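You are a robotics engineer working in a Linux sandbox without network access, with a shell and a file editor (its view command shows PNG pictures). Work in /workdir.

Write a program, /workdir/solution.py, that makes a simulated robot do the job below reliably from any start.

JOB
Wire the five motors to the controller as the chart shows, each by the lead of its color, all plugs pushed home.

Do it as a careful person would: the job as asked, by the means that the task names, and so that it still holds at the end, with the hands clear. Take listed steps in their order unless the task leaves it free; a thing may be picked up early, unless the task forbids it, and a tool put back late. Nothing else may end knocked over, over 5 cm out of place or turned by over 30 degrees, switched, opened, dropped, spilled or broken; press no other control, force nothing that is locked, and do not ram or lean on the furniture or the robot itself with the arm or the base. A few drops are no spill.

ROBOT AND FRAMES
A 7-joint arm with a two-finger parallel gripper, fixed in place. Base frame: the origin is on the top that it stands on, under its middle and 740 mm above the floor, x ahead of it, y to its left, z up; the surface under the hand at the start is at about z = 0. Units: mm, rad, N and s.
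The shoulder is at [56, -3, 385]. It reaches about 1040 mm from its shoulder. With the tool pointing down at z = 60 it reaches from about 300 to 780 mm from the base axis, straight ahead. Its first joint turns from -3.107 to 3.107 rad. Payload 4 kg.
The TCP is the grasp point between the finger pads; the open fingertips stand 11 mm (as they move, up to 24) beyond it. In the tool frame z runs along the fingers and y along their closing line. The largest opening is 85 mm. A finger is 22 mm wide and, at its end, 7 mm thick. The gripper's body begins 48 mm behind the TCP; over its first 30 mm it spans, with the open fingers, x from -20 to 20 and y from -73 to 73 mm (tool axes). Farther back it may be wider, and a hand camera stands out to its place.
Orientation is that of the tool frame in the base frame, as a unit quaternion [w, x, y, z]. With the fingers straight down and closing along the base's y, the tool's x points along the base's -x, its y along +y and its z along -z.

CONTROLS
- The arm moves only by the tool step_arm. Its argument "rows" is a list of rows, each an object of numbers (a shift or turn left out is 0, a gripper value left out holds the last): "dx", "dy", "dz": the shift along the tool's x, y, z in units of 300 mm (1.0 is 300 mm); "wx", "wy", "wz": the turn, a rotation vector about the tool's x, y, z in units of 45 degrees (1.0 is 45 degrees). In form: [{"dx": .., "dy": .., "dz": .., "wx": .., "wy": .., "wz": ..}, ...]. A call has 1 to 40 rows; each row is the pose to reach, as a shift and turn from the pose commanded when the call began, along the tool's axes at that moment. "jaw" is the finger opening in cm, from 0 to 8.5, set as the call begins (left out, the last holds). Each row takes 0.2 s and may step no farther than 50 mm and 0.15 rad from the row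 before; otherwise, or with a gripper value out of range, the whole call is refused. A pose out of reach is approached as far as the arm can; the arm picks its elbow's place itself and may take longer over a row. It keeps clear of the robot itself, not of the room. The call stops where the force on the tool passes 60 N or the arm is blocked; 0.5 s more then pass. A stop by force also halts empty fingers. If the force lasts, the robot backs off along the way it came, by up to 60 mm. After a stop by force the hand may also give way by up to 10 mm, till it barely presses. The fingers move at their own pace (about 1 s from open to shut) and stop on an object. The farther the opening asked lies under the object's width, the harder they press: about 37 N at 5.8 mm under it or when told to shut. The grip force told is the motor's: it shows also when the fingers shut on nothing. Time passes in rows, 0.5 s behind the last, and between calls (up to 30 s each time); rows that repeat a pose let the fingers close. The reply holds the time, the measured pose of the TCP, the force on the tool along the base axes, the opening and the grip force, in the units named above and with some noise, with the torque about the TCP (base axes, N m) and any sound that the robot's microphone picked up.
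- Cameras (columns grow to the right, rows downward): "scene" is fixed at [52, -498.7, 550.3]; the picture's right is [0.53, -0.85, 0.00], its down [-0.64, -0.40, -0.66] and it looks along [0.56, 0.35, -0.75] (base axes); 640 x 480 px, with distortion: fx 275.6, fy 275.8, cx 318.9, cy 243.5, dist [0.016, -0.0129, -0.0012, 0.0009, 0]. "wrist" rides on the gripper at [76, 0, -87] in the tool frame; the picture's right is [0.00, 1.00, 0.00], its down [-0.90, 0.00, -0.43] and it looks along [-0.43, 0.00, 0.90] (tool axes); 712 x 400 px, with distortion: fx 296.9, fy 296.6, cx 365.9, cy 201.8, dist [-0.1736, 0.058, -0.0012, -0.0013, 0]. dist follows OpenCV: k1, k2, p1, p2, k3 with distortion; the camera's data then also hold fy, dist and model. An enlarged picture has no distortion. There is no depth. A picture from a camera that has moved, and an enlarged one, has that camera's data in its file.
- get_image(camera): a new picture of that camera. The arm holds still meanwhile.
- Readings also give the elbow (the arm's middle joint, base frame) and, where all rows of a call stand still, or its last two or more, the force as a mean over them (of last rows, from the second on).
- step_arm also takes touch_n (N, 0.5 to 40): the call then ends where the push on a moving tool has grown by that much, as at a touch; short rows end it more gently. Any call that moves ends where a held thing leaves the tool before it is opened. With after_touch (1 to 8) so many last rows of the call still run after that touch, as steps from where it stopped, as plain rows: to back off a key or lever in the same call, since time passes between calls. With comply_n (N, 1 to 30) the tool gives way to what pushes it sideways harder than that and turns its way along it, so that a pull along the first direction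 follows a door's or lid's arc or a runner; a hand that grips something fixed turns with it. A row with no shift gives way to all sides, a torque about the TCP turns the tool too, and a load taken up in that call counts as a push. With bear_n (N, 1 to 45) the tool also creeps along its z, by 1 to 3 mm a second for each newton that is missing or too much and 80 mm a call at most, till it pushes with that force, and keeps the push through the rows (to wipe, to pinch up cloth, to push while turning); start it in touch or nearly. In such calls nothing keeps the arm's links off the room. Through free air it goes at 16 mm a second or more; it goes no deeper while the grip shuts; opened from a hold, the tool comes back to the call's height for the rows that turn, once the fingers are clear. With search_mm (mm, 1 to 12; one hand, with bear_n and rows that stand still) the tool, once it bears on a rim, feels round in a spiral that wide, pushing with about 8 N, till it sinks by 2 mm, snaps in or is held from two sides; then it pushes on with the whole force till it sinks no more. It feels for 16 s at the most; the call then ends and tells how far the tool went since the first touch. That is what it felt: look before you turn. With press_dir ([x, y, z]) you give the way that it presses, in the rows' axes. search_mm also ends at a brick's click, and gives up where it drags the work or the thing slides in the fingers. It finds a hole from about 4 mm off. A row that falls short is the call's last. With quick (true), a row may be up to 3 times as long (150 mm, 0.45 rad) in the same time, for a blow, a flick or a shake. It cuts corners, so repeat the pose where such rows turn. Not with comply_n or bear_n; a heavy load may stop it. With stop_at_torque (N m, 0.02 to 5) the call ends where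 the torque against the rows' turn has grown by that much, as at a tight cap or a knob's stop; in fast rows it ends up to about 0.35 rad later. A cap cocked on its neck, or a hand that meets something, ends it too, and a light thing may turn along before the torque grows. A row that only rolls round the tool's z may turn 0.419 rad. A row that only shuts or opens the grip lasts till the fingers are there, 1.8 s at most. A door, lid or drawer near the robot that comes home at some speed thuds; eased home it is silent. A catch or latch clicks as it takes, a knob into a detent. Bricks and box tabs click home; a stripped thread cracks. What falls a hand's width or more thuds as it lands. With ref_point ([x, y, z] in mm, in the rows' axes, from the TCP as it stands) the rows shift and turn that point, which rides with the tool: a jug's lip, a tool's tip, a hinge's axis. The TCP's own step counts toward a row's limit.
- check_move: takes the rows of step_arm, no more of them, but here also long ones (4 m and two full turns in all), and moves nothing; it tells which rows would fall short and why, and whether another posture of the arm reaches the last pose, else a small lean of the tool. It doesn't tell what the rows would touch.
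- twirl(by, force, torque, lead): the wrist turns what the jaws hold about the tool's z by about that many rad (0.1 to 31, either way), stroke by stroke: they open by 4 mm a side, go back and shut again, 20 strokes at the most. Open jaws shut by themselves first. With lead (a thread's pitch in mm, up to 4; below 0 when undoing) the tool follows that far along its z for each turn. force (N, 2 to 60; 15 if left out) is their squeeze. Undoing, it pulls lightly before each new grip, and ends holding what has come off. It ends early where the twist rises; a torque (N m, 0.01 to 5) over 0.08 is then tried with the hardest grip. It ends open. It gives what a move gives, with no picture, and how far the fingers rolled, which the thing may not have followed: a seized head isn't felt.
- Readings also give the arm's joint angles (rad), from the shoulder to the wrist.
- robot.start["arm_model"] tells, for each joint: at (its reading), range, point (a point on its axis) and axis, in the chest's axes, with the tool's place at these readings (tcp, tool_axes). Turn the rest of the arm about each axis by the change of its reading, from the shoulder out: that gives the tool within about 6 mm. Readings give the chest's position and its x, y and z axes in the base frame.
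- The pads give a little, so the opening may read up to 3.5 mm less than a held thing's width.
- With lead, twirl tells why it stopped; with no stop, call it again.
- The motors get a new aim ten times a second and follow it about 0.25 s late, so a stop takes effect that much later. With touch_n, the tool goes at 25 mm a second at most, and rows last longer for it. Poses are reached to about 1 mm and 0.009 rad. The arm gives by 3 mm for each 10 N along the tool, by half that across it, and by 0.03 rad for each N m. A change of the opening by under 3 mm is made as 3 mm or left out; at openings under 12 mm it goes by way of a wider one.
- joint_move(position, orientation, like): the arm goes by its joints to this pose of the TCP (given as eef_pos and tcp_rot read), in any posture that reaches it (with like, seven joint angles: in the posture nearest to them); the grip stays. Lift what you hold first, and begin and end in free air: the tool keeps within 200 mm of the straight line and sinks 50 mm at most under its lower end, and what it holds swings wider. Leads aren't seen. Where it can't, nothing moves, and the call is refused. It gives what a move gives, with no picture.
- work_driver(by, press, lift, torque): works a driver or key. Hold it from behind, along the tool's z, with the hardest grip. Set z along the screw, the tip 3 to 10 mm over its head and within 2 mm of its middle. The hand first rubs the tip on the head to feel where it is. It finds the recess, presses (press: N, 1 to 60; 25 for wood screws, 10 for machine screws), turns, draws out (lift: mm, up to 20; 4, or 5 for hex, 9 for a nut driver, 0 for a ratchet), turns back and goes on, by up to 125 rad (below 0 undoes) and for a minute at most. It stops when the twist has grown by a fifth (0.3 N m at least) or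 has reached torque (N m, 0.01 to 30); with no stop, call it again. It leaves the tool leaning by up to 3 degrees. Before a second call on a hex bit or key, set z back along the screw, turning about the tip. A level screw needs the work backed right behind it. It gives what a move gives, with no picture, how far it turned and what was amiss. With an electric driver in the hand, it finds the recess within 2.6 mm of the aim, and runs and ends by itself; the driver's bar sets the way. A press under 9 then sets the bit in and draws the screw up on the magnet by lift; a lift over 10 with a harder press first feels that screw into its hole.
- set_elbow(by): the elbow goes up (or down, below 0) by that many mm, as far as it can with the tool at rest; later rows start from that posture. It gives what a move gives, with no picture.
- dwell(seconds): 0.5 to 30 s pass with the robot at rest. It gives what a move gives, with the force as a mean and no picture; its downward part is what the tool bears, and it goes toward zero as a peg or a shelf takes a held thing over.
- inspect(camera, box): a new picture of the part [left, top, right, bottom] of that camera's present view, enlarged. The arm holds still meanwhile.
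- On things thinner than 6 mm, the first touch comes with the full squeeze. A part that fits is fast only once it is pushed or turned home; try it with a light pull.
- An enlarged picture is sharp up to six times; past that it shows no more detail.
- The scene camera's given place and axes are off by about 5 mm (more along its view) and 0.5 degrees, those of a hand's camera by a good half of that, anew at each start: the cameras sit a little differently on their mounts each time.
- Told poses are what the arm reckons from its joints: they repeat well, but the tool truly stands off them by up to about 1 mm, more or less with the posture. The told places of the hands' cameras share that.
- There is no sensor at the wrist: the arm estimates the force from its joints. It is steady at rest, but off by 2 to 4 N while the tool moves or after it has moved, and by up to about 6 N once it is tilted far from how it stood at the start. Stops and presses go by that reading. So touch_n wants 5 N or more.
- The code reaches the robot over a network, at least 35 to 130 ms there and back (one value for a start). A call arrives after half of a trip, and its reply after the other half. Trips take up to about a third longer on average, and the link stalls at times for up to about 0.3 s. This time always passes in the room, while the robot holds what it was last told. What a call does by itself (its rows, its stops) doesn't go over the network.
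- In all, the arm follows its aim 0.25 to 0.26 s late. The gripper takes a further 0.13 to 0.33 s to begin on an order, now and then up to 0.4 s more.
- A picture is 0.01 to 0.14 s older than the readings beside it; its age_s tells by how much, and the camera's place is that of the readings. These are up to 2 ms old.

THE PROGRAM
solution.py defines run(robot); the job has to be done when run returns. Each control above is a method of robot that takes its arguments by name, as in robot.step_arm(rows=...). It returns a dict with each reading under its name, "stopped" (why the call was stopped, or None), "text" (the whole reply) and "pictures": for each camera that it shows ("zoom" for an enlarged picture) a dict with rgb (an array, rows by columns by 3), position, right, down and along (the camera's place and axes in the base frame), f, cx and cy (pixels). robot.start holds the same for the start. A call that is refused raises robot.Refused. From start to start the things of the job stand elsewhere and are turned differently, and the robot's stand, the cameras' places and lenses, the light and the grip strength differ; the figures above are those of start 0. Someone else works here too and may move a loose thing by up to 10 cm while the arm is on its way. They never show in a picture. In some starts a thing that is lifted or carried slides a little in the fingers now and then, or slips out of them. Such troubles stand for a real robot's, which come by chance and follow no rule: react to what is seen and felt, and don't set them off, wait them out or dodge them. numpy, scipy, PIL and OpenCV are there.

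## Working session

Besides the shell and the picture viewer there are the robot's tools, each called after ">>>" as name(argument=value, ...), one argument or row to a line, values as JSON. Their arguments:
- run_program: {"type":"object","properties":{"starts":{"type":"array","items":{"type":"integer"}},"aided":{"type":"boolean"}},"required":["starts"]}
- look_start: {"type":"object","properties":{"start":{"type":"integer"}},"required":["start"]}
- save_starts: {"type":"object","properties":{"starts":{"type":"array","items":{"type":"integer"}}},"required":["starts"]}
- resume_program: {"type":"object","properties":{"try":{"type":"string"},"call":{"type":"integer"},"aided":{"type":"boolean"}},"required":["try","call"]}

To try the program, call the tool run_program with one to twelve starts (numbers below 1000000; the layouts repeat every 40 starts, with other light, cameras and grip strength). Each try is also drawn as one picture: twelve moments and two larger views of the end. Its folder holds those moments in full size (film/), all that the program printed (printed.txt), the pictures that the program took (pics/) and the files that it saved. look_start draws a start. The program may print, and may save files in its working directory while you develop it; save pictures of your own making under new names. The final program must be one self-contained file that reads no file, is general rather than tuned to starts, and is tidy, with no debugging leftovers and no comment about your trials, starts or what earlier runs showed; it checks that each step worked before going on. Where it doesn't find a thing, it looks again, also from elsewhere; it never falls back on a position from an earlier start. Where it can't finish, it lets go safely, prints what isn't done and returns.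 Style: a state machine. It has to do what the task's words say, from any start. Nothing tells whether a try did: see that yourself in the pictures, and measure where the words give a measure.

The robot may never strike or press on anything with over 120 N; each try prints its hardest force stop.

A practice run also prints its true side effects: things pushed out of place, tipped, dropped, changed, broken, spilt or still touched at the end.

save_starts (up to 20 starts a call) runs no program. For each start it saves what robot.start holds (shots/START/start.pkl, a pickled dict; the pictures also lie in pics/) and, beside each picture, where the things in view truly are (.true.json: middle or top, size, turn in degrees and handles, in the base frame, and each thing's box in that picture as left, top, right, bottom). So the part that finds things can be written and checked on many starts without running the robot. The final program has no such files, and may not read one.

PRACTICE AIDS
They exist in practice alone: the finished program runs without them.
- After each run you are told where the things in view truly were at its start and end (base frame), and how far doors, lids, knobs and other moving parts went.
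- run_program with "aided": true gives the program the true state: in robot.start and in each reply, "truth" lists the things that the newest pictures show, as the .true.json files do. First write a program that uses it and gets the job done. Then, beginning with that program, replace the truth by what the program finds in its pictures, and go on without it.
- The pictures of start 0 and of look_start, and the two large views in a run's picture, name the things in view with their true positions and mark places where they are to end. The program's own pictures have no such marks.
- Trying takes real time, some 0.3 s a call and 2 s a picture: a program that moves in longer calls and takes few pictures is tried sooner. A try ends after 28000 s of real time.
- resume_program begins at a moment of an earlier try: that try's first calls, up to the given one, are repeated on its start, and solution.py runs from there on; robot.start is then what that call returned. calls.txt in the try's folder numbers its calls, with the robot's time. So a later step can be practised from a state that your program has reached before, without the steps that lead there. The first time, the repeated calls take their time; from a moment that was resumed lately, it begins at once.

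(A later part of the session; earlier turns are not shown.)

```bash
            arm.move(arm.pose.shifted(0.5 * UP + 5 * handle.R[:, 0]), pace=2, rest=1)
            handle = handle.shifted(2.5 * handle.R[:, 0])
        elif touched and height > 2:
            arm.move(arm.pose.shifted(UP))
        arm.grip(0)
        self.held_opening = arm.opening
        grip = arm.pose.inverse() @ handle
        self.grip = between_pads(grip) if plan.part == "body" else Pose(grip.p * [1, 0, 1], grip.R)
        if not self.is_holding():
            self.failed()
            self.withdraw(max(plan.opening, arm.opening + 5))
            return self.survey
        return self.lift

    def lift(self):
        """Raise the plug, drawing it back from under a cord that lies on it, and see how it is held."""
        arm, plan = self.arm, self.plan
        clear = arm.pose @ Pose([0, 0, -15], np.eye(3))
        drawn = clear.shifted(-30 * plan.plug.plan_view.R[:, 0] * (plan.plug.covered > 3) + 20 * UP)
        if not self.planner.allows(drawn, 0, plan.opening):
            drawn = clear
        lifted = arm.move(clear, Pose(np.r_[drawn.p[:2], clear.p[2] + 45], drawn.R), pace=5, rest=1, touch_n=PULL_LIMIT)
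        if lifted and plan.socket is not None and self.grip_is_good(arm.look((arm.pose @ self.grip).p, 3.4)):
            return self.carry
        self.failed()
        return self.lay_down

    def carry(self):
        """Bring the plug to a place before its socket, if need be with the whole lead hanging from it."""
        arm, plan = self.arm, self.plan
        seat = self.seat_tool(SOCKETS[self.socket])
        above = seat.shifted(-(STANDOFF + 5) * AHEAD + 45 * UP)
        if plan.laying:
            clear = np.minimum(arm.pose.p, [np.inf, -100, np.inf])
            aloft = self.planner.aloft(clear, HANGING_HEIGHT, arm.split(arm.pose)[0]) or plan.laying[:1]
            arrived = (arm.move(aloft[0], pace=25, touch_n=PULL_LIMIT) and arm.move(plan.laying[0], pace=16, rest=1)
                       and arm.move(*plan.laying[1:], above, pace=20))
        else:
            arrived = self.go(above, pace=25)
        if arrived:
            return self.line_up
        self.failed()
        return self.lay_down

    def line_up(self):
        """Find the plug and the socket's mouth in one picture, from where the nose shows against the bench."""
        arm, self.mouth = self.arm, SOCKETS[self.socket]
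        arm.move(self.seat_tool(self.mouth).shifted(-STANDOFF * AHEAD), pace=12, rest=2)
        view = arm.look(self.mouth - 46 * AHEAD, 2.7)
        if not self.grip_is_good(view):
            self.failed()
            return self.lay_down
        pixel = find_socket(view, BASE, self.mouth, 3)
        if pixel is not None:
            ray = view.rays(pixel)[0]
            self.mouth = view.pose.p + ray * (ray @ (self.mouth - view.pose.p))
        return self.push

    def push(self):
        arm, plan, socket = self.arm, self.plan, self.socket
        mouth = self.mouth + PUSH_OFFSETS[self.tries[socket] // (1 + (plan.part == "boot")) % len(PUSH_OFFSETS)]
        seat = self.seat_tool(mouth)
        self.tries[socket] += 1
        self.pushes += 1
        arm.move(seat.shifted(-16 * AHEAD), seat.shifted(-13 * AHEAD), pace=8, rest=2)
        snapped = arm.press(seat, AHEAD, mouth, PRESSES)
        if not snapped and self.is_holding() and (seat.p - arm.pose.p) @ AHEAD > 5:
            arm.move(seat.shifted(-16 * AHEAD), pace=4)
            arm.move(seat.shifted(-STANDOFF * AHEAD), pace=12)
            if self.is_holding():
                if plan.part == "body" and self.pushes < len(PUSH_OFFSETS):
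                    return self.line_up
                self.planner.misses[socket, plan.part] += 1
                return self.lay_down
        self.seated[socket] = plan.plug.colour
        self.withdraw(plan.opening)
        return self.survey if snapped else self.check_seat

    def lay_down(self):
        arm, plan = self.arm, self.plan
        if arm.opening > 1:
            place = self.planner.resting_place(plan, self.grip, self.bench) or plan.tool
            ahead = (place @ self.grip).R[:, 0] * min(plan.length, 45)
            if self.go(place.shifted(50 * UP + ahead), pace=25, touch_n=PULL_LIMIT):
                arm.move(place.shifted(15 * UP), pace=10)
            else:
                place = Pose(np.r_[arm.pose.p[:2], place.p[2]], arm.pose.R)
            arm.move(place.shifted(0.5 * UP), pace=3, touch_n=6)
        self.withdraw(plan.opening)
        return self.survey

    # ---- making sure

    def check_seat(self):
        """Look whether a plug is in its socket, and how far it stands out."""
        socket = self.socket
        seat = seat_pose(SOCKETS[socket])
        for behind in (65, 30):
            gap = seated_plug(self.look_at(seat.p, 175, behind, 3.0), self.seated[socket], seat)
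            if gap is not None:
                break
        else:
            del self.seated[socket]
            self.gaps.pop(socket, None)
            return self.check_all
        before, self.gaps[socket] = self.gaps.get(socket), gap
        if gap > LARGEST_GAP and self.presses[socket] < 3 and (before is None or gap > 3.2):
            return self.press_home
        return self.check_all

    def press_home(self):
        """Push on the back of a plug that is part way in, with the fingers astride its boot."""
        arm, socket, opening = self.arm, self.socket, OPENINGS["boot"]
        self.presses[socket] += 1
        seat, gap = seat_pose(SOCKETS[socket]), self.gaps[socket]
        tools = (grasp_pose(seat, hand_axes(np.pi / 2, 0, roll), opening, -BODY_HALF[0], SOCKET_HEIGHT - 7 - 14 * abs(roll))
                 for roll in BOOT_ROLLS)
        for tool in filter(lambda tool: arm.can_reach(tool, 8), tools):
            behind = tool.shifted(-(gap + 4) * AHEAD)
            self.go(behind.shifted(-45 * tool.R[:, 2]))
            arm.grip(opening)
            if arm.move(behind, pace=4, touch_n=8):
                arm.grip(9)
                arm.press(tool, AHEAD, SOCKETS[socket], FIRM_PRESSES)
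                arm.move(arm.pose.shifted(-2 * AHEAD))
            self.withdraw(opening)
            break
        return self.check_seat

    def check_all(self):
        """Look at the plugs that haven't been seen in their sockets since the last one was handled."""
        unchecked = [socket for socket in self.seated if socket not in self.gaps]
        if unchecked:
            self.socket = min(unchecked, key=lambda socket: abs(SOCKETS[socket, 0] - self.arm.pose.p[0]))
            return self.check_seat
        return self.leave if len(self.seated) == len(SOCKETS) and "pop" not in self.arm.heard else self.survey

    def leave(self):
        for pose in self.planner.viewpoints(np.array([30.0, -135, 0]), 380, 60):
            self.go(pose)
        for colour, sockets in self.wiring.items():
            for socket, end in zip(sockets, ("controller", "motor")):
                if socket not in self.seated:
                    print(f"Not done: the {colour} lead is not plugged into the {end}.")
                elif self.gaps.get(socket, 0) > 3.2:
                    print(f"Not done: the {colour} plug is not home in the {end}.")
        return None


def run(robot):
    Job(robot).run()
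'''
tail=tail.replace('''        self.socket = plan.socket
        tool, down''','''        self.socket = plan.socket
        self.gaps.clear()
        tool, down''')
open('src/h_job.py','w').write(head+middle+tail)
EOF
cat > dev_job.py <<'EOF'


# ---- dev only
import pickle, time as _time
LOG=[]; OUT=[]
def P(*a): OUT.append(' '.join(str(x) for x in a))
def V(a,n=0): return '['+' '.join(('%.'+str(n)+'f')%x for x in np.ravel(a))+']'
class Rec:
    def __init__(s,robot): s.r=robot; s.start=robot.start; s.Refused=robot.Refused; s.job=None; s.tag=''; s.n=0; s.pressing=None
    def __getattr__(s,n):
        f=getattr(s.r,n)
        def g(**kw):
            r=f(**kw); s.n+=1; arm=s.job.arm
            heard=[l for l in r['text'].split('\n') if l.startswith('heard')]
            if n in('inspect','get_image'):
                for k,p in r['pictures'].items():
                    q=dict(p); q['rgb']=cv2.imencode('.png',p['rgb'])[1]
                    OUT[max(i for i,l in enumerate(OUT) if l[0]!=' ')]+=' p%d'%len(LOG)
                    LOG.append(dict(tag=s.tag,cam=kw['camera'],pic=q,truth=r.get('truth'),err=arm.camera_error.copy(),gains=arm.gains.copy(),tool=(arm.pose.p,arm.pose.R),frame=(arm.frame.p,arm.frame.R),jaw=arm.opening,seated=dict(s.job.seated),shoulder=arm.shoulder,
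                        colour=s.job.plan.plug.colour if s.job.plan else None,spot=s.job.plan.plug.pose.p if s.job.plan else None,socket=s.job.socket,grip=(s.job.grip.p,s.job.grip.R) if s.job.grip else None))
                if heard: P('    ',*heard)
            elif s.pressing is not None:
                OUT[-1]+=' %.0fN/%.1f'%(-(np.array(r['ft_force'])@arm.frame.R)[1],(arm.frame.into(r['eef_pos'])-s.pressing.p)[1])+''.join(' '+h[7:] for h in heard)+(' STOP '+r['stopped'][:60] if r.get('stopped') else '')
            elif r.get('stopped') or heard:
                P('    #%d'%s.n,V(arm.frame.into(r['eef_pos']),1),'F',V(np.array(r['ft_force'])@arm.frame.R),r['grip_width'],(r['stopped'] or '').replace('the force on the tool changed by as much as was asked; the commanded pose now lies on the','T#').split('#')[0].replace('stopped in row ','r')[:60],*heard)
            return r
        return g
def _grip(g): return V(g.p,1)+V(np.degrees(turn_vector(np.diag([-1,1,-1.])@g.R)),1)
def _wrap(name,show):
    f=globals()[name]
    def g(*a,**k):
        r=f(*a,**k); show(a,r); return r
    globals()[name]=g
def _plug(p): return '%s%s%d'%(p.colour[0],V(p.pose.p[:2]),np.degrees(p.heading))
def run(robot):
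    rec=Rec(robot); job=Job(rec); rec.job=job; arm=job.arm; state=job.find_rig; line=[]; t0=_time.process_time()
    _wrap('held_plug',lambda a,r:P('    held',_grip(arm.pose.inverse()@r[0]),'%.2f'%r[1],arm.opening,'prior',_grip(arm.pose.inverse()@a[2])))
    _wrap('crossed_share',lambda a,r:r>0.01 and P('    crossed %.2f'%r))
    _wrap('resting_plug',lambda a,r:P('    close %.2f'%r[0],V(r[1].p,1)))
    _wrap('seated_plug',lambda a,r:P('    gap',job.socket,r if r is None else '%.1f'%r))
    _wrap('find_socket',lambda a,r:a[1] is BASE and P('    socket',None if r is None else V(a[0].pose.p+a[0].rays(r)[0]*(a[0].rays(r)[0]@(a[2]-a[0].pose.p))-a[2],1)))
    pr=arm.press
    def press(goal,*a):
        P('    press'); rec.pressing=goal; r=pr(goal,*a); rec.pressing=None; OUT[-1]+=' jaw %.1f'%arm.opening; return r
    arm.press=press
    rp=job.planner.resting_place
    def resting_place(plan,grip,bench):
        r=rp(plan,grip,bench); P('    rest',None if r is None else V((r@grip).p)+' hd %d'%np.degrees(heading_of((r@grip).R[:,0]))); return r
    job.planner.resting_place=resting_place
    try:
        while state:
            name=state.__name__; rec.tag=name
            if name!='check_all': P('%s #%d t=%.0f'%(name,rec.n,arm.reading['time_s']))
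            state=state(); nxt=state.__name__ if state else ''; p=job.plan
            if name=='find_rig': P('    shoulder',V(arm.shoulder),'err',V(arm.camera_error[:3],1))
            if name=='survey' and nxt=='choose': P('   ',*[_plug(q) for q in job.bench.plugs])
            if name=='choose' and p:
                q=p.plug; P('    plan',_plug(q),'z%.0f p%d r%d cov%d'%(q.pose.p[2],np.degrees(q.pitch),np.degrees(q.roll),q.covered),'sock',p.socket,p.part,'%.0f'%p.length,'cost %.1f'%p.cost,
                  *(['lean/roll',V(np.degrees(np.arcsin([-p.tool.R[2,0],p.tool.R[2,1]]))),'tip %.0f snag %.1f reach %.0f'%(tip_height(p.tool,p.opening),snag_cost(q.around,p.tool,p.opening),arm.reach(p.tool))] if p.tool else []),*(['lay',V(p.laying[0].p[:2]),'%d'%np.degrees(arm.split(p.laying[0])[0])] if p.laying else []))
            if name=='grasp': P('    jaw',job.held_opening); line.append(p.plug.colour[0]+(str(p.socket)+'b'*(p.part=='boot')+'^'*bool(p.laying) if p.socket is not None else dict(body='M',boot='B',cord='C')[p.part])+'!'*(nxt!='lift'))
            if name in('lift','carry','line_up') and nxt=='lay_down' and p.socket is not None: line[-1]+='!'+name[:3]
            if name=='push' and nxt!='survey': line[-1]+={'line_up':'+','lay_down':'v'}.get(nxt,'~')
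            if name=='press_home': line.append('P%d'%job.socket)
            if name=='look_closely' and nxt=='survey': line.append('?')
            if name=='survey' and nxt=='check_all' and len(job.seated)<10: line.append('POP')
    finally:
        print(' '.join(line),'| seated',len(job.seated),'cpu %.0f'%(_time.process_time()-t0))
        open('trace.txt','w').write('\n'.join(OUT)); pickle.dump(dict(log=LOG),open('log.pkl','wb'))
EOF
sh build.sh
```

```text
ok 1574 lines
```

```bash
cd /workdir && ls && wc -l src/*.py dev_job.py && cat src/a_geom.py src/b_colour.py src/c_rig.py
```

```text
ba0.py
base.py
build.sh
cam.py
chk.py
colstat.py
dev_common.py
dev_job.py
lg.py
montage.py
old
pics
pushes.py
rigfind.py
rigs.pkl
runs
shots
showlog.py
solution.py
src
start0
t_3d.py
t_cl.py
t_col.py
t_dims.py
t_edge.py
t_h2.py
t_held.py
t_lay.py
t_model.py
t_ped.py
t_plug.py
t_plug2.py
t_rig.py
t_seat.py
t_top.py
t_u.py
v
vw.py
x1.py
x2.py
x3.py
x4.py
x5.py
x6.py
  139 src/a_geom.py
   40 src/b_colour.py
  137 src/c_rig.py
  236 src/d_plug.py
  159 src/e_arm.py
  106 src/f_bench.py
  329 src/g_plan.py
  359 src/h_job.py
   68 dev_job.py
 1573 total
import functools
import itertools
import re
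from collections import Counter
from dataclasses import dataclass

import cv2
import numpy as np
from scipy.ndimage import gaussian_filter1d, maximum_filter1d
from scipy.optimize import least_squares, linear_sum_assignment
from scipy.spatial.transform import Rotation

UP = np.array([0.0, 0.0, 1.0])


# ---------------------------------------------------------------- geometry

def turn(vector):
    return Rotation.from_rotvec(np.array(vector, float)).as_matrix()


def turn_vector(matrix):
    return Rotation.from_matrix(matrix).as_rotvec()


def unit(vector):
    return vector / np.maximum(np.linalg.norm(vector, axis=-1, keepdims=True), 1e-9)


def level(heading):
    return np.array([np.cos(heading), np.sin(heading), 0.0])


def heading_of(vector):
    return np.arctan2(vector[1], vector[0])


def wrap(angle):
    return (angle + np.pi) % (2 * np.pi) - np.pi


def grid(*axes):
    return np.array(list(itertools.product(*axes)), float)


class Pose:
    """A frame: its origin p and its axes, the columns of R."""

    def __init__(self, p, R):
        self.p, self.R = np.array(p, float), np.array(R, float)

    def __matmul__(self, other):
        return Pose(self.p + self.R @ other.p, self.R @ other.R)

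    def inverse(self):
        return Pose(-self.R.T @ self.p, self.R.T)

    def out(self, points):
        return np.asarray(points, float) @ self.R.T + self.p

    def into(self, points):
        return (np.asarray(points, float) - self.p) @ self.R

    def shifted(self, by):
        return Pose(self.p + by, self.R)

    def turned(self, vector, about):
        return Pose(about + turn(vector) @ (self.p - about), turn(vector) @ self.R)


BASE = Pose(np.zeros(3), np.eye(3))


def hand_axes(heading, lean=0.0, roll=0.0):
    """Tool axes with the fingers down and the camera looking toward heading.

    lean tips the fingers toward heading, roll tips them to its left."""
    ahead = level(heading)
    left = np.cross(UP, ahead)
    return turn(ahead * roll) @ turn(-left * lean) @ np.column_stack([-ahead, left, -UP])


# ---------------------------------------------------------------- pictures

class View:
    """A picture with its camera's pose in a frame; error is the mount's shift and turn in camera axes."""

    def __init__(self, picture, error=np.zeros(6), frame=BASE):
        self.rgb = picture["rgb"]
        axes = Rotation.from_matrix(np.column_stack([picture[k] for k in ("right", "down", "along")]))
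        self.told = frame.inverse() @ Pose(picture["position"], axes.as_matrix())
        self.focal = np.array([picture["f"], picture.get("fy", picture["f"])])
        self.centre = np.array([picture["cx"], picture["cy"]])
        self.dist = np.array(picture.get("dist", np.zeros(5)), float)
        self.size = np.array(self.rgb.shape[1::-1])
        self.maps = {}
        self.correct(error)

    def correct(self, error):
        self.pose = self.told @ Pose(error[:3], turn(error[3:]))

    def project(self, points):
        local = self.pose.into(points)
        depth = np.maximum(local[..., 2], 1.0)
        x, y = local[..., 0] / depth, local[..., 1] / depth
        k1, k2, p1, p2, k3 = self.dist
        r2 = np.minimum(x * x + y * y, 4.0)
        k = 1 + r2 * (k1 + r2 * (k2 + r2 * k3))
        bent = np.stack([x * k + 2 * p1 * x * y + p2 * (r2 + 2 * x * x),
                         y * k + 2 * p2 * x * y + p1 * (r2 + 2 * y * y)], -1)
        return bent * self.focal + self.centre

    def rays(self, pixels):
        bent = (np.asarray(pixels, float).reshape(-1, 1, 2) - self.centre) / self.focal
        flat = cv2.undistortPointsIter(bent, np.eye(3), self.dist, None, None, (3, 40, 1e-9))[:, 0]
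        return unit(np.c_[flat, np.ones(len(flat))] @ self.pose.R.T)

    def at_height(self, pixels, z):
        rays = self.rays(pixels)
        return self.pose.p + rays * (z - self.pose.p[2]) / np.minimum(rays[:, 2:], -1e-3)

    def scale(self, points):
        """Pixels per mm at these points."""
        return self.focal[0] / np.maximum(self.pose.into(points)[..., 2], 1.0)

    def inside(self, pixels, margin=2):
        return ((pixels >= margin) & (pixels < self.size - margin)).all(-1)


def sample(image, pixels):
    """Values of an image at an array of (column, row) places."""
    flat = np.clip(pixels, -9, 9999).astype(np.float32).reshape(-1, 2)
    padded = np.resize(flat, (-(-len(flat) // 1024), 1024, 2))
    values = cv2.remap(image, padded[..., 0], padded[..., 1], cv2.INTER_LINEAR)
    return values.reshape((-1,) + image.shape[2:])[:len(flat)].reshape(pixels.shape[:-1] + image.shape[2:])


def ramp(value, low, high):
    return np.clip((value - low) / (high - low), 0, 1).astype(np.float32)


# ---------------------------------------------------------------- colours

WOOD = np.array([203.0, 168.0, 122.0])
# hue range in degrees, the saturation from which a pixel counts, and the strong and weak colour channel
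LEAD_COLOURS = {"red": (-12, 14, 0.46, 0, 1), "orange": (16, 41, 0.58, 0, 2), "yellow": (41, 68, 0.68, 1, 2),
                "green": (100, 165, 0.33, 1, 0), "blue": (208, 240, 0.38, 2, 0)}


def colour_maps(view, gains):
    """Fill in how much each pixel looks like each lead, the controller, wood and white plastic."""
    smooth = cv2.GaussianBlur(view.rgb.astype(np.float32), (0, 0), 0.7)
    balanced = smooth * gains.astype(np.float32) + 2
    hue, sat, value = cv2.split(cv2.cvtColor(balanced, cv2.COLOR_RGB2HSV))
    hue = np.where(hue > 300, hue - 360, hue)
    lit = ramp(value, 22, 45)
    strength = sat + 0.01 * np.clip(hue - 33, 0, 22) * (hue < 80) + 0.06 * ramp(value, 130, 250)
    for name, (low, high, least, _, _) in LEAD_COLOURS.items():
        view.maps[name] = (ramp(hue, low - 2, low + 2) * ramp(hue, high + 2, high - 2)
                           * ramp(strength, least - 0.05, least + 0.05) * lit)
    view.maps["lead"] = np.minimum(sum(view.maps[name] for name in LEAD_COLOURS), 1)
    view.maps["balanced"] = balanced
    r, g, b = cv2.split(np.log(balanced + 4))
    view.maps["teal"] = ramp((g + b) / 2 - r, 0.05, 0.2) * (np.abs(b - g - 0.06) < 0.22) * (value > 24)
    view.maps["wood"] = ramp(sat, 0.2, 0.3) * (np.abs(hue - 34) < 20) * ramp(value, 75, 115)
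    view.maps["pale"] = ramp(sat, 0.38, 0.28) * ramp(value, 90, 165)
    view.maps["white"] = ramp(sat, 0.35, 0.22) * ramp(value, 60, 110)
    return view


def white_balance(view, points):
    """Channel gains that give the bare bench at these points its usual tint."""
    pixels = view.project(points)
    colours = sample(view.rgb, pixels[view.inside(pixels)]).astype(float)
    colours = colours[(colours.max(1) < 250) & (colours.min(1) > 50)]
    if len(colours) < 20:
        return np.ones(3)
    gains = np.median(WOOD / colours * (colours[:, 1:2] / WOOD[1]), axis=0)
    return np.clip(gains, 0.8, 1.25)


# ---------------------------------------------------------------- the rig
# Rig frame: x along the rail, y from the controller's face backward, z up from the bench.

SOCKET_HEIGHT = 34.0
SOCKET_HALF = np.array([6.85, 3.2])
SOCKETS = np.array([[x, 0.0, SOCKET_HEIGHT] for x in (-76, -38, 0, 38, 76)]
                   + [[x, -11.0, SOCKET_HEIGHT] for x in (-210, -145, 145, 210, 275)])
CONTROLLER_TOP = 67.0
MOTORS_X = SOCKETS[5:, 0]
BENCH_PATCH = grid(np.linspace(-220, 280, 40), np.linspace(-140, -40, 8), [0])
SURE_RIG = 3.0
# what is expected where: (colour map, weight, points)
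RIG_LOOKS = [
    ("teal", 2.0, np.r_[grid(np.linspace(-92, 92, 9), [30, 52, 74], [CONTROLLER_TOP]),
                        grid([-93, -57, -19, 19, 57, 93], [5, 15], [CONTROLLER_TOP])]),
    ("teal", -1.0, np.r_[grid([-106, 106], [10, 40, 70], [CONTROLLER_TOP]),
                         grid(np.linspace(-92, 92, 6), [88], [CONTROLLER_TOP])]),
    ("pale", 0.4, grid(SOCKETS[:5, 0], [13], [CONTROLLER_TOP])),
    ("pale", 1.0, np.r_[grid(MOTORS_X, [-6], [46]), grid(np.r_[MOTORS_X - 8, MOTORS_X + 8], [-11], [42])]),
    ("pale", -0.5, grid(np.r_[MOTORS_X - 19, MOTORS_X + 19], [-8], [40])),
    ("wood", -0.7, grid(np.r_[MOTORS_X - 13, MOTORS_X + 13], [10, 32], [60])),
    ("teal", -0.7, grid(np.r_[MOTORS_X - 13, MOTORS_X + 13], [10, 32], [60])),
    ("wood", 1.0, grid(np.linspace(-230, 290, 14), [-45, -70], [0]))]


def flat_pose(x, y, yaw, z=0.0):
    return Pose([x, y, z], turn(UP * yaw))


def placed(places, points):
    """The points of a flat-lying model at each of many (x, y, yaw)."""
    cos, sin = np.cos(places[:, 2:]), np.sin(places[:, 2:])
    x = places[:, :1] + cos * points[:, 0] - sin * points[:, 1]
    y = places[:, 1:2] + sin * points[:, 0] + cos * points[:, 1]
    return np.stack([x, y, np.broadcast_to(points[:, 2], x.shape)], -1)


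def match(view, looks, places):
    return sum(weight * sample(view.maps[name], view.project(placed(places, points))).mean(1)
               for name, weight, points in looks)


def climb(view, looks, place, steps):
    """Improve a match by searching ever finer grids of (mm, rad) steps."""
    offsets = grid(*[range(-3, 4)] * 3)
    for shift, angle in steps:
        places = place + offsets * [shift, shift, angle]
        scores = match(view, looks, places)
        place = places[scores.argmax()]
    return scores.max(), place


def find_rig(view):
    """Likely places of the rig as (score, pose), best first."""
    solid = cv2.blur(view.maps["teal"], (5, 5)) > 0.6
    pixels = np.argwhere(solid)[:, ::-1]
    if len(pixels) < 10:
        return []
    spots = view.at_height(pixels[::max(1, len(pixels) // 2000)], CONTROLLER_TOP)[:, :2]
    cells = np.unique(np.round(spots[np.linalg.norm(spots, axis=1) < 950] / 14), axis=0) * 14
    if not len(cells):
        return []
    yaws = np.radians(np.arange(0, 360, 6))
    places = np.array([[x + 40 * np.sin(a), y - 40 * np.cos(a), a]
                       for x, y in cells[::len(cells) // 600 + 1] for a in yaws])
    scores = match(view, RIG_LOOKS, places)
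    found = []
    for _ in range(8):
        start = places[scores.argmax()]
        near = (np.linalg.norm(places[:, :2] - start[:2], axis=1) < 35) & (abs(wrap(places[:, 2] - start[2])) < 0.3)
        scores[near] = -9
        score, place = climb(view, RIG_LOOKS, start, [(4, 0.02), (1.5, 0.007)])
        found.append((score, flat_pose(*place)))
    return sorted(found, key=lambda item: -item[0])


def find_socket(view, rig, socket, reach):
    """Pixel of the middle of a socket's dark mouth, looked for within reach mm, or None."""
    fine = 10
    half_w, half_h = np.round(SOCKET_HALF * fine).astype(int)
    pad = int(reach * fine) + 8
    xs, zs = np.meshgrid(np.arange(-half_w - pad, half_w + pad + 1), np.arange(-half_h - pad, half_h + pad + 1))
    pixels = view.project(rig.out(socket + np.stack([xs, 0 * xs, zs], -1) / fine))
    grey = cv2.GaussianBlur(sample(view.rgb.astype(np.float32).mean(2), pixels), (0, 0), 1.3)
    seen = cv2.erode(view.inside(pixels).astype(np.uint8), np.ones((9, 9)))

    def sides(image, slack):
        across = cv2.blur(cv2.Sobel(image, -1, 1, 0) * seen, (1, 2 * half_h - 11)) / 8
        upward = cv2.blur(cv2.Sobel(image, -1, 0, 1) * seen, (2 * half_w - 11, 1)) / 8
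        return [np.roll(cv2.dilate(sign * slope, np.ones((slack, slack))), -sign * half, axis)
                for slope, half, axis in ((across, half_w, 1), (upward, half_h, 0)) for sign in (-1, 1)]

    score = np.min(sides(np.log(grey + 10), 7), axis=0)[half_h + 8:-half_h - 8, half_w + 8:-half_w - 8]
    score = cv2.GaussianBlur(score, (0, 0), 1.5)
    if score.max() < 0.035:
        return None
    row, col = np.add(np.unravel_index(score.argmax(), score.shape), (half_h + 8, half_w + 8))
    left, right, bottom, top = sides(grey, 1)
    steps = np.arange(-6, 7)
    shifts = []
    for profile in (left[row, col + steps], right[row, col + steps], bottom[row + steps, col], top[row + steps, col]):
        peak = np.maximum(profile - 0.6 * profile.max(), 0) + 1e-9
        shifts.append(peak @ steps / peak.sum())
    offset = [xs[row, col] + np.mean(shifts[:2]), 0, zs[row, col] + np.mean(shifts[2:])]
    return view.project(rig.out(socket + np.array(offset) / fine))


def calibrate(views, rig):
    """Fit the rig's pose and the camera's mount error to the sockets in these views.

    Returns the rig, the error and how many sightings agree with them."""
    state = np.r_[rig.p[:2], heading_of(rig.R[:, 0]), 0.0, np.zeros(6)]

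    def apply(state):
        for view in views:
            view.correct(state[4:])
        return flat_pose(*state[:4])

    def misfit(state):
        rig = apply(state)
        misses = [(view.project(rig.out(socket)) - pixel) / scale for view, socket, pixel, scale in sightings]
        return np.r_[np.ravel(misses), state[3] / 4, state[4:7] / 25, state[7:] / 0.035]

    for reach, slack in ((11, 1.0), (3, 0.3)):
        rig = apply(state)
        sightings = [(view, socket, find_socket(view, rig, socket, reach), view.scale(rig.out(socket)))
                     for view in views for socket in SOCKETS if view.inside(view.project(rig.out(socket)), 20)]
        sightings = [item for item in sightings if item[2] is not None]
        if len(sightings) < 6:
            return rig, np.zeros(6), 0
        for loss in ("soft_l1", "cauchy"):
            state = least_squares(misfit, state, loss=loss, f_scale=slack,
                                  x_scale=[1, 1, 0.005, 1, 1, 1, 1, 0.005, 0.005, 0.005]).x
    misses = np.linalg.norm(misfit(state)[:-7].reshape(-1, 2), axis=1)
    return apply(state), state[4:], int((misses < 0.6).sum())
```

```bash
cd /workdir && cat src/d_plug.py src/e_arm.py
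```

```text
# ---------------------------------------------------------------- plugs
# Plug frame: origin in the middle of the body, x toward the nose, y across its width.

BODY_HALF = np.array([12.0, 9.0, 6.0])
NOSE_TIP = 20.2
# each part is a convex core and the radius by which it is rounded
PLUG_PARTS = {
    "body": (grid([-10.5, 10.5], [-7.35, 7.35], [-4.5, 4.5]), 1.5),
    "boot": (np.array([[x, r * np.cos(a), r * np.sin(a)] for x, r in ((-12, 3.7), (-21, 2.6))
                       for a in np.arange(16) * np.pi / 8]), 0.0),
    "nose": (np.r_[grid([12, 18.7], [-6.25, 6.25], [-2.6, 2.6]), grid([NOSE_TIP], [-5.05, 5.05], [-1.4, 1.4])], 0.0)}
# how far a plug's pose may differ from the guess: mm along and rad about its own axes
LYING = np.array([5.0, 5.0, 0.5, 0.06, 0.06, 0.3, 0.05])
RESTING = np.array([5.0, 5.0, 5.0, 0.4, 0.25, 0.3, 0.05])
HELD = np.array([1.5, 1.2, 0.6, 0.03, 0.03, 0.02, 0.5])
HELD_ASKEW = np.array([1.5, 1.2, 1.2, 0.03, 0.08, 0.02, 0.5])
SLIPPED = np.array([4.0, 1.5, 4.0, 0.15, 0.3, 0.02, 0.5])
SEATED = np.array([4.0, 2.0, 0.2, 0.02, 0.02, 0.03, 0.05])
ALL_HEADINGS = [flat_pose(0, 0, heading) for heading in np.arange(24) * np.pi / 12]


def hull_of(pixels):
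    return cv2.convexHull(pixels.astype(np.float32), returnPoints=False)[:, 0]


def plug_outline(view, pose, front):
    """Points of the plug's visible outline in its own frame, their outward ways, and which are on the nose."""
    eye = pose.into(view.pose.p)
    scale = view.scale(pose.p)
    flat = {name: view.project(pose.out(core)) for name, (core, _) in PLUG_PARTS.items()}
    hulls = {name: hull_of(pixels) for name, pixels in flat.items()}
    outline = []
    for name, (core, radius) in PLUG_PARTS.items():
        hiders = [other for other in PLUG_PARTS if other != name and (name, other, eye[0] < 12) != ("body", "nose", True)]
        for a, b in zip(core[hulls[name]], core[np.roll(hulls[name], -1)]):
            count = int(np.linalg.norm(b - a) / 1.2)
            way = unit(np.cross(b - a, a - eye))
            way *= np.sign(way @ (a - core.mean(0)))
            for part in (np.arange(count) + 0.5) / max(count, 1):
                point = a + part * (b - a) + radius * way
                pixel = tuple(view.project(pose.out(point)))
                if all(cv2.pointPolygonTest(flat[other][hulls[other]].astype(np.float32), pixel, True)
                       < -(PLUG_PARTS[other][1] + 0.6) * scale for other in hiders):
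                    outline.append(np.r_[point, way, name == "nose"])
    outline = np.array([entry for entry in outline if entry[0] < front])
    return outline[:, :3], outline[:, 3:6], outline[:, 6] > 0


def find_edges(view, colour, pixels, normals, on_nose, reach):
    """Where the lead's colour or the white nose ends, within reach pixels along each normal, and how surely."""
    strong, weak = LEAD_COLOURS[colour][3:]
    steps = np.arange(-reach - 4, reach + 4, 0.5)
    strips = sample(view.maps["balanced"], pixels[:, None] + steps[:, None] * normals[:, None])
    drops = gaussian_filter1d(-np.log(strips + 12), 1.5, axis=1, order=1) * 2
    slopes = np.where(on_nose[:, None], np.linalg.norm(drops, axis=2) / 2, drops[..., strong] - drops[..., weak])
    slopes = np.minimum(slopes, 0.1 + 0.1 * slopes) * np.exp(-0.5 * (steps / reach) ** 2)
    near = np.abs(steps - steps[slopes.argmax(1)][:, None]) < 3.1
    sharp = np.linalg.norm(gaussian_filter1d(strips, 1.2, axis=1, order=1), axis=2) * near
    caps = np.maximum(sharp - 0.6 * sharp.max(1, keepdims=True), 0) + 1e-12
    edges = pixels + normals * (caps @ steps / caps.sum(1))[:, None]
    return edges, ramp(slopes.max(1), 0.015, 0.05) * view.inside(edges, 4)


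def fit_plug(views, colour, guess, spread, front=NOSE_TIP + 1):
    """Fit a plug's pose to the edges near a guess, leaving out its outline ahead of x = front.

    Returns the pose and the share of the outline that was found."""
    scale = views[0].scale(guess.p)
    noise = 0.07 + 0.25 / scale
    # the pose's change, the outline's swelling by blur, and that of the flanks, which fingers may shade
    change, spread = np.zeros(8), np.r_[spread[:6], 0.2 / scale, spread[6]]

    def moved(change):
        return guess @ Pose(change[:3], turn(change[3:6]))

    def sighting(view, pose, reach):
        points, ways, on_nose = plug_outline(view, pose, front)
        on_flank = (np.abs(ways[:, 1]) > 0.7) & (np.abs(points[:, 0]) < BODY_HALF[0])
        pixels = view.project(pose.out(points))
        normals = unit(view.project(pose.out(points + 0.1 * ways)) - pixels)
        edges, weights = find_edges(view, colour, pixels, normals, on_nose, max(reach * scale, 2.0))
        return (view, points, edges, normals), np.array([weights, on_flank, on_nose])

    def misses(change):
        pose = moved(change)
        gaps = [((view.project(pose.out(points)) - edges) * normals).sum(1) for view, points, edges, normals in sights]
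        return np.concatenate(gaps) / scale + change[6] + change[7] * on_flank

    for reach in (2.5, 1.6, 1.0, 0.7, 0.7):
        sights, marks = zip(*(sighting(view, moved(change), reach) for view in views))
        weights, on_flank, on_nose = np.hstack(marks)
        doubt = noise + spread[7] * on_flank
        for _ in range(4):
            miss = misses(change)
            trust = weights / doubt / np.sqrt(3 + 3 * (miss / (0.25 * (reach - 0.6) + doubt)) ** 2)
            slope = np.column_stack([(misses(change + step) - miss) / 1e-4 for step in np.eye(8) * 1e-4])
            change -= np.linalg.lstsq(np.r_[slope * trust[:, None], np.diag(1 / spread)],
                                      np.r_[miss * trust, change / spread], rcond=None)[0]
    found = weights * (np.abs(misses(change)) < 2 * noise + doubt)
    return moved(change), float(np.average(found, weights=1 - 0.6 * on_flank - 0.3 * on_nose))


def plug_shadows(eye, pose, frame, half):
    """Masks of a plug's coloured parts and its nose, cast from the eye on a frame's plane at 1 mm a pixel."""
    eye = frame.into(eye)
    masks = {}
    for name, (core, radius) in PLUG_PARTS.items():
        points = frame.into(pose.out(core + 0.85 * radius * np.sign(core)))
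        cast = (eye + (points - eye) * eye[2] / (eye[2] - points[:, 2:]))[:, :2] + half
        masks[name] = np.zeros((2 * half + 1,) * 2, np.uint8)
        cv2.fillConvexPoly(masks[name], np.round((cast[hull_of(cast)]) * 16).astype(np.int32), 1, shift=4)
    coloured = cv2.erode(masks["body"], np.ones((2, 2))) | masks["boot"]
    return coloured, masks["nose"] & ~coloured


def plane_map(view, image, frame, half):
    """An image of the view resampled on a frame's plane at 1 mm a pixel."""
    xs, ys = np.meshgrid(*[np.arange(-half, half + 1)] * 2)
    return sample(image, view.project(frame.out(np.stack([xs, ys, 0 * xs], -1))))


def match_plug(views, colour, frame, postures, reach):
    """The best of some poses, each shifted up to reach mm in a frame's plane, as (score, pose)."""
    half = 30
    planes = [[plane_map(view, view.maps[name], frame, half + reach) for name in (colour, "lead", "white")]
              for view in views]
    best = (-np.inf, None)
    for posture in postures:
        scores = 0
        for view, (own, lead, white) in zip(views, planes):
            coloured, nose = plug_shadows(view.pose.p, frame @ posture, frame, half)
            ring = cv2.dilate(coloured, np.ones((7, 7))) & ~coloured
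            inner, ring, nose = (np.float32(mask / max(mask.sum(), 12)) for mask in (coloured, ring, nose))
            scores += sum(cv2.matchTemplate(image, weights / len(views), cv2.TM_CCORR) for image, weights in (
                (own, 0.6 * inner - 0.7 * ring - 0.1 * nose), (lead, 0.4 * inner), (white, 0.15 * nose)))
        row, column = np.unravel_index(scores.argmax(), scores.shape)
        if scores[row, column] > best[0]:
            best = (float(scores[row, column]), frame @ posture.shifted([column - reach, row - reach, 0]))
    return best


def rolled(pose, angle):
    return pose @ Pose(np.zeros(3), turn([angle, 0, 0]))


def lying_plug(view, colour, spot):
    """A plug lying flat near a spot in a picture from well above, as (score, pose)."""
    score, pose = match_plug([view], colour, flat_pose(*spot[:2], 0, BODY_HALF[2]), ALL_HEADINGS, 7)
    if score < 0.5:
        return 0.0, pose
    pose, found = fit_plug([view], colour, pose, LYING)
    return score * (0.5 + found / 2), pose


def resting_plug(views, colour, spot):
    """A plug near a spot, at any height and on any side, from several close pictures, as (score, pose)."""
    score, start = max((match_plug(views, colour, flat_pose(*spot[:2], 0, z), ALL_HEADINGS, 14)
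                        for z in (6, 12, 19, 27, 36)), key=lambda item: item[0])
    if score < 0.45:
        return 0.0, start
    pose, found = fit_plug(views, colour, start, RESTING)
    if found < 0.85:
        turns = [Pose(np.zeros(3), turn(UP * angle)) for angle in (-0.26, 0, 0.26, np.pi)]
        for roll in (-0.6, 0.6, np.pi / 2):
            _, guess = match_plug(views, colour, start, [rolled(posture, roll) for posture in turns], 5)
            other, share = fit_plug(views, colour, guess, RESTING)
            if share > found + 0.02:
                pose, found = other, share
    return found, pose if pose.R[2, 2] > 0 else rolled(pose, np.pi)


def held_plug(view, colour, guess, spread):
    """The pose of the plug between the fingers and the share of its outline found; it may have slid or tipped."""
    pose, found = fit_plug([view], colour, guess, spread)
    if found < 0.68:
        for pitch in (0, -0.2, 0.2):
            _, start = match_plug([view], colour, guess, [Pose(np.zeros(3), turn([0, pitch, 0]))], 12)
            other, share = fit_plug([view], colour, start, SLIPPED)
            if share > found + 0.08:
                pose, found = other, share
    return pose, found


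def seated_plug(view, colour, seat):
    """By how many mm a plug stands out of its seat, judged by its rear end, or None if none is there."""
    pose, found = max((fit_plug([view], colour, seat @ flat_pose(-gap, 0, 0), SEATED, front=4.0) for gap in (0, 3, 6)),
                      key=lambda item: item[1])
    return -seat.into(pose.p)[0] if found > 0.5 else None


def crossed_share(view, colour, pose):
    """The share of a plug's top that shows the colour of another lead."""
    pixels = view.project(pose.out(grid(range(-10, 11), range(-6, 7), [BODY_HALF[2]])))
    return (sample(view.maps["lead"], pixels) - sample(view.maps[colour], pixels) > 0.7).mean()


def between_pads(grip):
    """A plug's pose in the tool frame as the pads leave it when they close on its body: centred and square."""
    along = unit(grip.R[:, 0] * [1, 0, 1])
    across = np.array([0, np.copysign(1, grip.R[1, 1]), 0])
    return Pose(grip.p * [1, 0, 1], np.column_stack([along, across, np.cross(along, across)]))


def plug_spots(view, colour):
    """Places on the bench, seen from well above, where the colour covers a patch too wide for a cord."""
    rows, columns = np.nonzero(cv2.erode(view.maps[colour], np.ones((4, 4))) > 0.5)
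    if not len(rows):
        return []
    pixels = np.c_[columns, rows][::len(rows) // 2500 + 1]
    spots = view.at_height(pixels, BODY_HALF[2])
    disc = np.array([[x, y, 0] for x, y in grid(*[range(-9, 10, 3)] * 2) if np.hypot(x, y) < 10])
    cover = sample(view.maps[colour], view.project(spots[:, None] + disc)).mean(1) * (-view.rays(pixels)[:, 2] > 0.65)
    found = []
    while cover.max() > 0.5:
        near = np.linalg.norm(spots - spots[cover.argmax()], axis=1)
        found.append(spots[(near < 14) & (cover > 0.8 * cover.max())].mean(0))
        cover[(near < 8) | (np.linalg.norm(spots - found[-1], axis=1) < 17)] = 0
    return found


def cord_points(views, centre):
    """For each colour, the points near a centre that all pictures show on a cord's middle line or a plug."""
    span, heights = np.arange(-76, 77, 1.5), np.arange(-1, 58, 1.5)
    cells = np.stack(np.meshgrid(centre[0] + span, centre[1] + span, heights, indexing="ij"), -1)
    pixels = [view.project(cells) for view in views]
    hidden = [0.6 * sample(view.maps["lead"], places) * (heights < 9) for view, places in zip(views, pixels)]
    points = {}
    for colour in LEAD_COLOURS:
        shown = [sample(cv2.GaussianBlur(view.maps[colour], (0, 0), view.scale(centre)), places)
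                 for view, places in zip(views, pixels)]
        solid = np.sort(shown, axis=0)[1] * np.maximum(shown, hidden).prod(0)
        solid = gaussian_filter1d(solid, 1.5, axis=2, mode="nearest")
        points[colour] = cells[(solid > 0.2) & (solid >= maximum_filter1d(solid, 9, axis=2))]
    return points


# ---------------------------------------------------------------- the arm

WRIST_TO_TCP = 309.5
SHORTEST_REACH, LONGEST_REACH = 252.0, 728.0
LARGEST_TWIST = 2.9


class Arm:
    """Moves the tool and takes pictures; all poses are in self.frame."""

    def __init__(self, robot):
        self.robot = robot
        self.reading = robot.start
        self.frame = BASE
        joints = np.add(robot.start["chest position"], robot.start["arm_model"]["point"])
        self.shoulder_in_base = np.r_[joints[0, :2], joints[1, 2]]
        self.camera_error = np.zeros(6)
        self.gains = np.ones(3)
        self.heard = set()
        self.wide = View(robot.start["pictures"]["wrist"])
        self.mount = self.pose.inverse() @ self.wide.told

    @property
    def pose(self):
        w, x, y, z = self.reading["tcp_rot"]
        return self.frame.inverse() @ Pose(self.reading["eef_pos"], Rotation.from_quat([x, y, z, w]).as_matrix())

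    @property
    def shoulder(self):
        return self.frame.into(self.shoulder_in_base)

    @property
    def force(self):
        return np.array(self.reading["ft_force"]) @ self.frame.R

    @property
    def opening(self):
        return self.reading["grip_width"]

    def call(self, control, **arguments):
        reply = getattr(self.robot, control)(**arguments)
        for sounds in re.findall(r"heard:(.*)", reply["text"]):
            self.heard.update(re.findall(r"\w+", sounds))
        return reply

    def reach(self, pose):
        return np.linalg.norm(pose.p - WRIST_TO_TCP * pose.R[:, 2] - self.shoulder)

    def can_reach(self, pose, margin=0.0):
        return SHORTEST_REACH + margin <= self.reach(pose) <= LONGEST_REACH - margin

    def split(self, pose):
        """The tool's heading, and the tilt that is left when that is taken out."""
        axis = np.cross(-UP, pose.R[:, 2])
        tilt = unit(axis) * np.arctan2(np.linalg.norm(axis), -pose.R[2, 2])
        return heading_of(-(turn(-tilt) @ pose.R)[:, 0]), tilt

    def bearing(self, pose):
        return heading_of(pose.p - WRIST_TO_TCP * pose.R[:, 2] - self.shoulder)

    def twist(self, pose):
        """About the last joint's angle in this pose, with the elbow up."""
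        return wrap(self.split(pose)[0] - self.bearing(pose) - np.pi)

    def path(self, poses, pace):
        """Small steps through the poses, turning the way that the last joint allows."""
        here = self.pose
        twist = self.reading["joint angles"][6]
        twist += wrap(self.twist(here) - twist)
        steps = []
        for goal in poses:
            (heading, tilt), (goal_heading, goal_tilt) = self.split(here), self.split(goal)
            swing = wrap(goal_heading - heading)
            change = swing - wrap(self.bearing(goal) - self.bearing(here))
            if abs(twist + change) > np.pi and abs(twist + change) > abs(twist) + 0.05:
                extra = -2 * np.pi * np.sign(twist + change)
                swing, change = swing + extra, change + extra
            twist += change
            angle = abs(swing) + np.linalg.norm(goal_tilt - tilt)
            count = int(np.ceil(max(np.linalg.norm(goal.p - here.p) / pace, angle / min(0.14, pace / 180), 1e-3)))
            for part in np.arange(1, count + 1) / count:
                steps.append(Pose(here.p + part * (goal.p - here.p),
                                  turn(tilt + part * (goal_tilt - tilt)) @ hand_axes(heading + part * swing)))
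            here = goal
        return steps

    def run_rows(self, steps, base, **options):
        rows = []
        for step in steps:
            local = base.inverse() @ step
            values = np.r_[local.p / 300, turn_vector(local.R) / (np.pi / 4)]
            rows.append(dict(zip(("dx", "dy", "dz", "wx", "wy", "wz"), map(float, values))))
        self.reading = self.call("step_arm", rows=rows, **options)
        return self.reading["stopped"] is None

    def move(self, *poses, pace=40.0, rest=0, **options):
        """Go through the poses at pace mm a row; False if the arm was stopped."""
        steps = self.path(poses, pace)
        steps += steps[-1:] * rest
        base = self.pose
        while steps:
            count = 1
            while count < min(len(steps), 40) and np.linalg.norm(turn_vector(base.R.T @ steps[count].R)) < 2.9:
                count += 1
            if not self.run_rows(steps[:count], base, **options):
                return False
            base, steps = steps[count - 1], steps[count:]
        return True

    def is_at(self, pose):
        return np.linalg.norm(self.pose.p - pose.p) < 4 and np.linalg.norm(turn_vector(self.pose.R.T @ pose.R)) < 0.05

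    def press(self, goal, way, pivot, schedule):
        """Push toward a pose with each (force, turn about the pivot) until a snap is heard, then ease off.

        The arm gives and bends under the load, so it is aimed ahead by what it gave before. True if it snapped."""
        aim, unloaded = self.pose, self.force
        push, give, bend = 0.0, 0.0, np.zeros(3)
        self.heard.discard("snap")

        def aim_at(target):
            change = aim.inverse() @ target
            count = int(max(np.linalg.norm(change.p) / 3, np.linalg.norm(turn_vector(change.R)) / 0.018, 1))
            parts = np.arange(1, count + 1) / count
            return self.run_rows([aim @ Pose(part * change.p, turn(part * turn_vector(change.R))) for part in parts], aim)

        for force, rock in schedule:
            wanted, growth = goal.turned(rock, pivot), min(force / max(push, 5), 2.5)
            lead = (self.pose.p - wanted.p) @ way + min(give * growth, give + 16) + 1.5 if give else 3.0
            target = Pose(wanted.p + min(lead, 55) * way, turn(bend * growth) @ wanted.R)
            aim = target if aim_at(target) else self.pose
            push, give, bend = (unloaded - self.force) @ way, (aim.p - self.pose.p) @ way, turn_vector(aim.R @ self.pose.R.T)
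            if "snap" in self.heard or self.reading["stopped"] or (self.pose.p - goal.p) @ way > 4:
                break
        aim_at(Pose(aim.p - give * way, goal.R))
        return "snap" in self.heard

    def grip(self, opening):
        self.reading = self.call("step_arm", rows=[{}], jaw=opening / 10)

    def camera_view(self, pose):
        """The hand camera's view as it would be with the tool in this pose."""
        self.wide.told = pose @ self.mount
        self.wide.correct(self.camera_error)
        return self.wide

    def look(self, target=None, zoom=1.0):
        """A picture from the hand, enlarged around a point if one is given."""
        if target is None:
            picture = self.call("get_image", camera="wrist")["pictures"]["wrist"]
        else:
            wide = self.camera_view(self.pose)
            half = wide.size / 2 / zoom
            middle = np.clip(wide.project(target), half, wide.size - half)
            box = [int(v) for v in np.r_[middle - half, middle + half]]
            picture = self.call("inspect", camera="wrist", box=box)["pictures"]["zoom"]
        return colour_maps(View(picture, self.camera_error, self.frame), self.gains)
```

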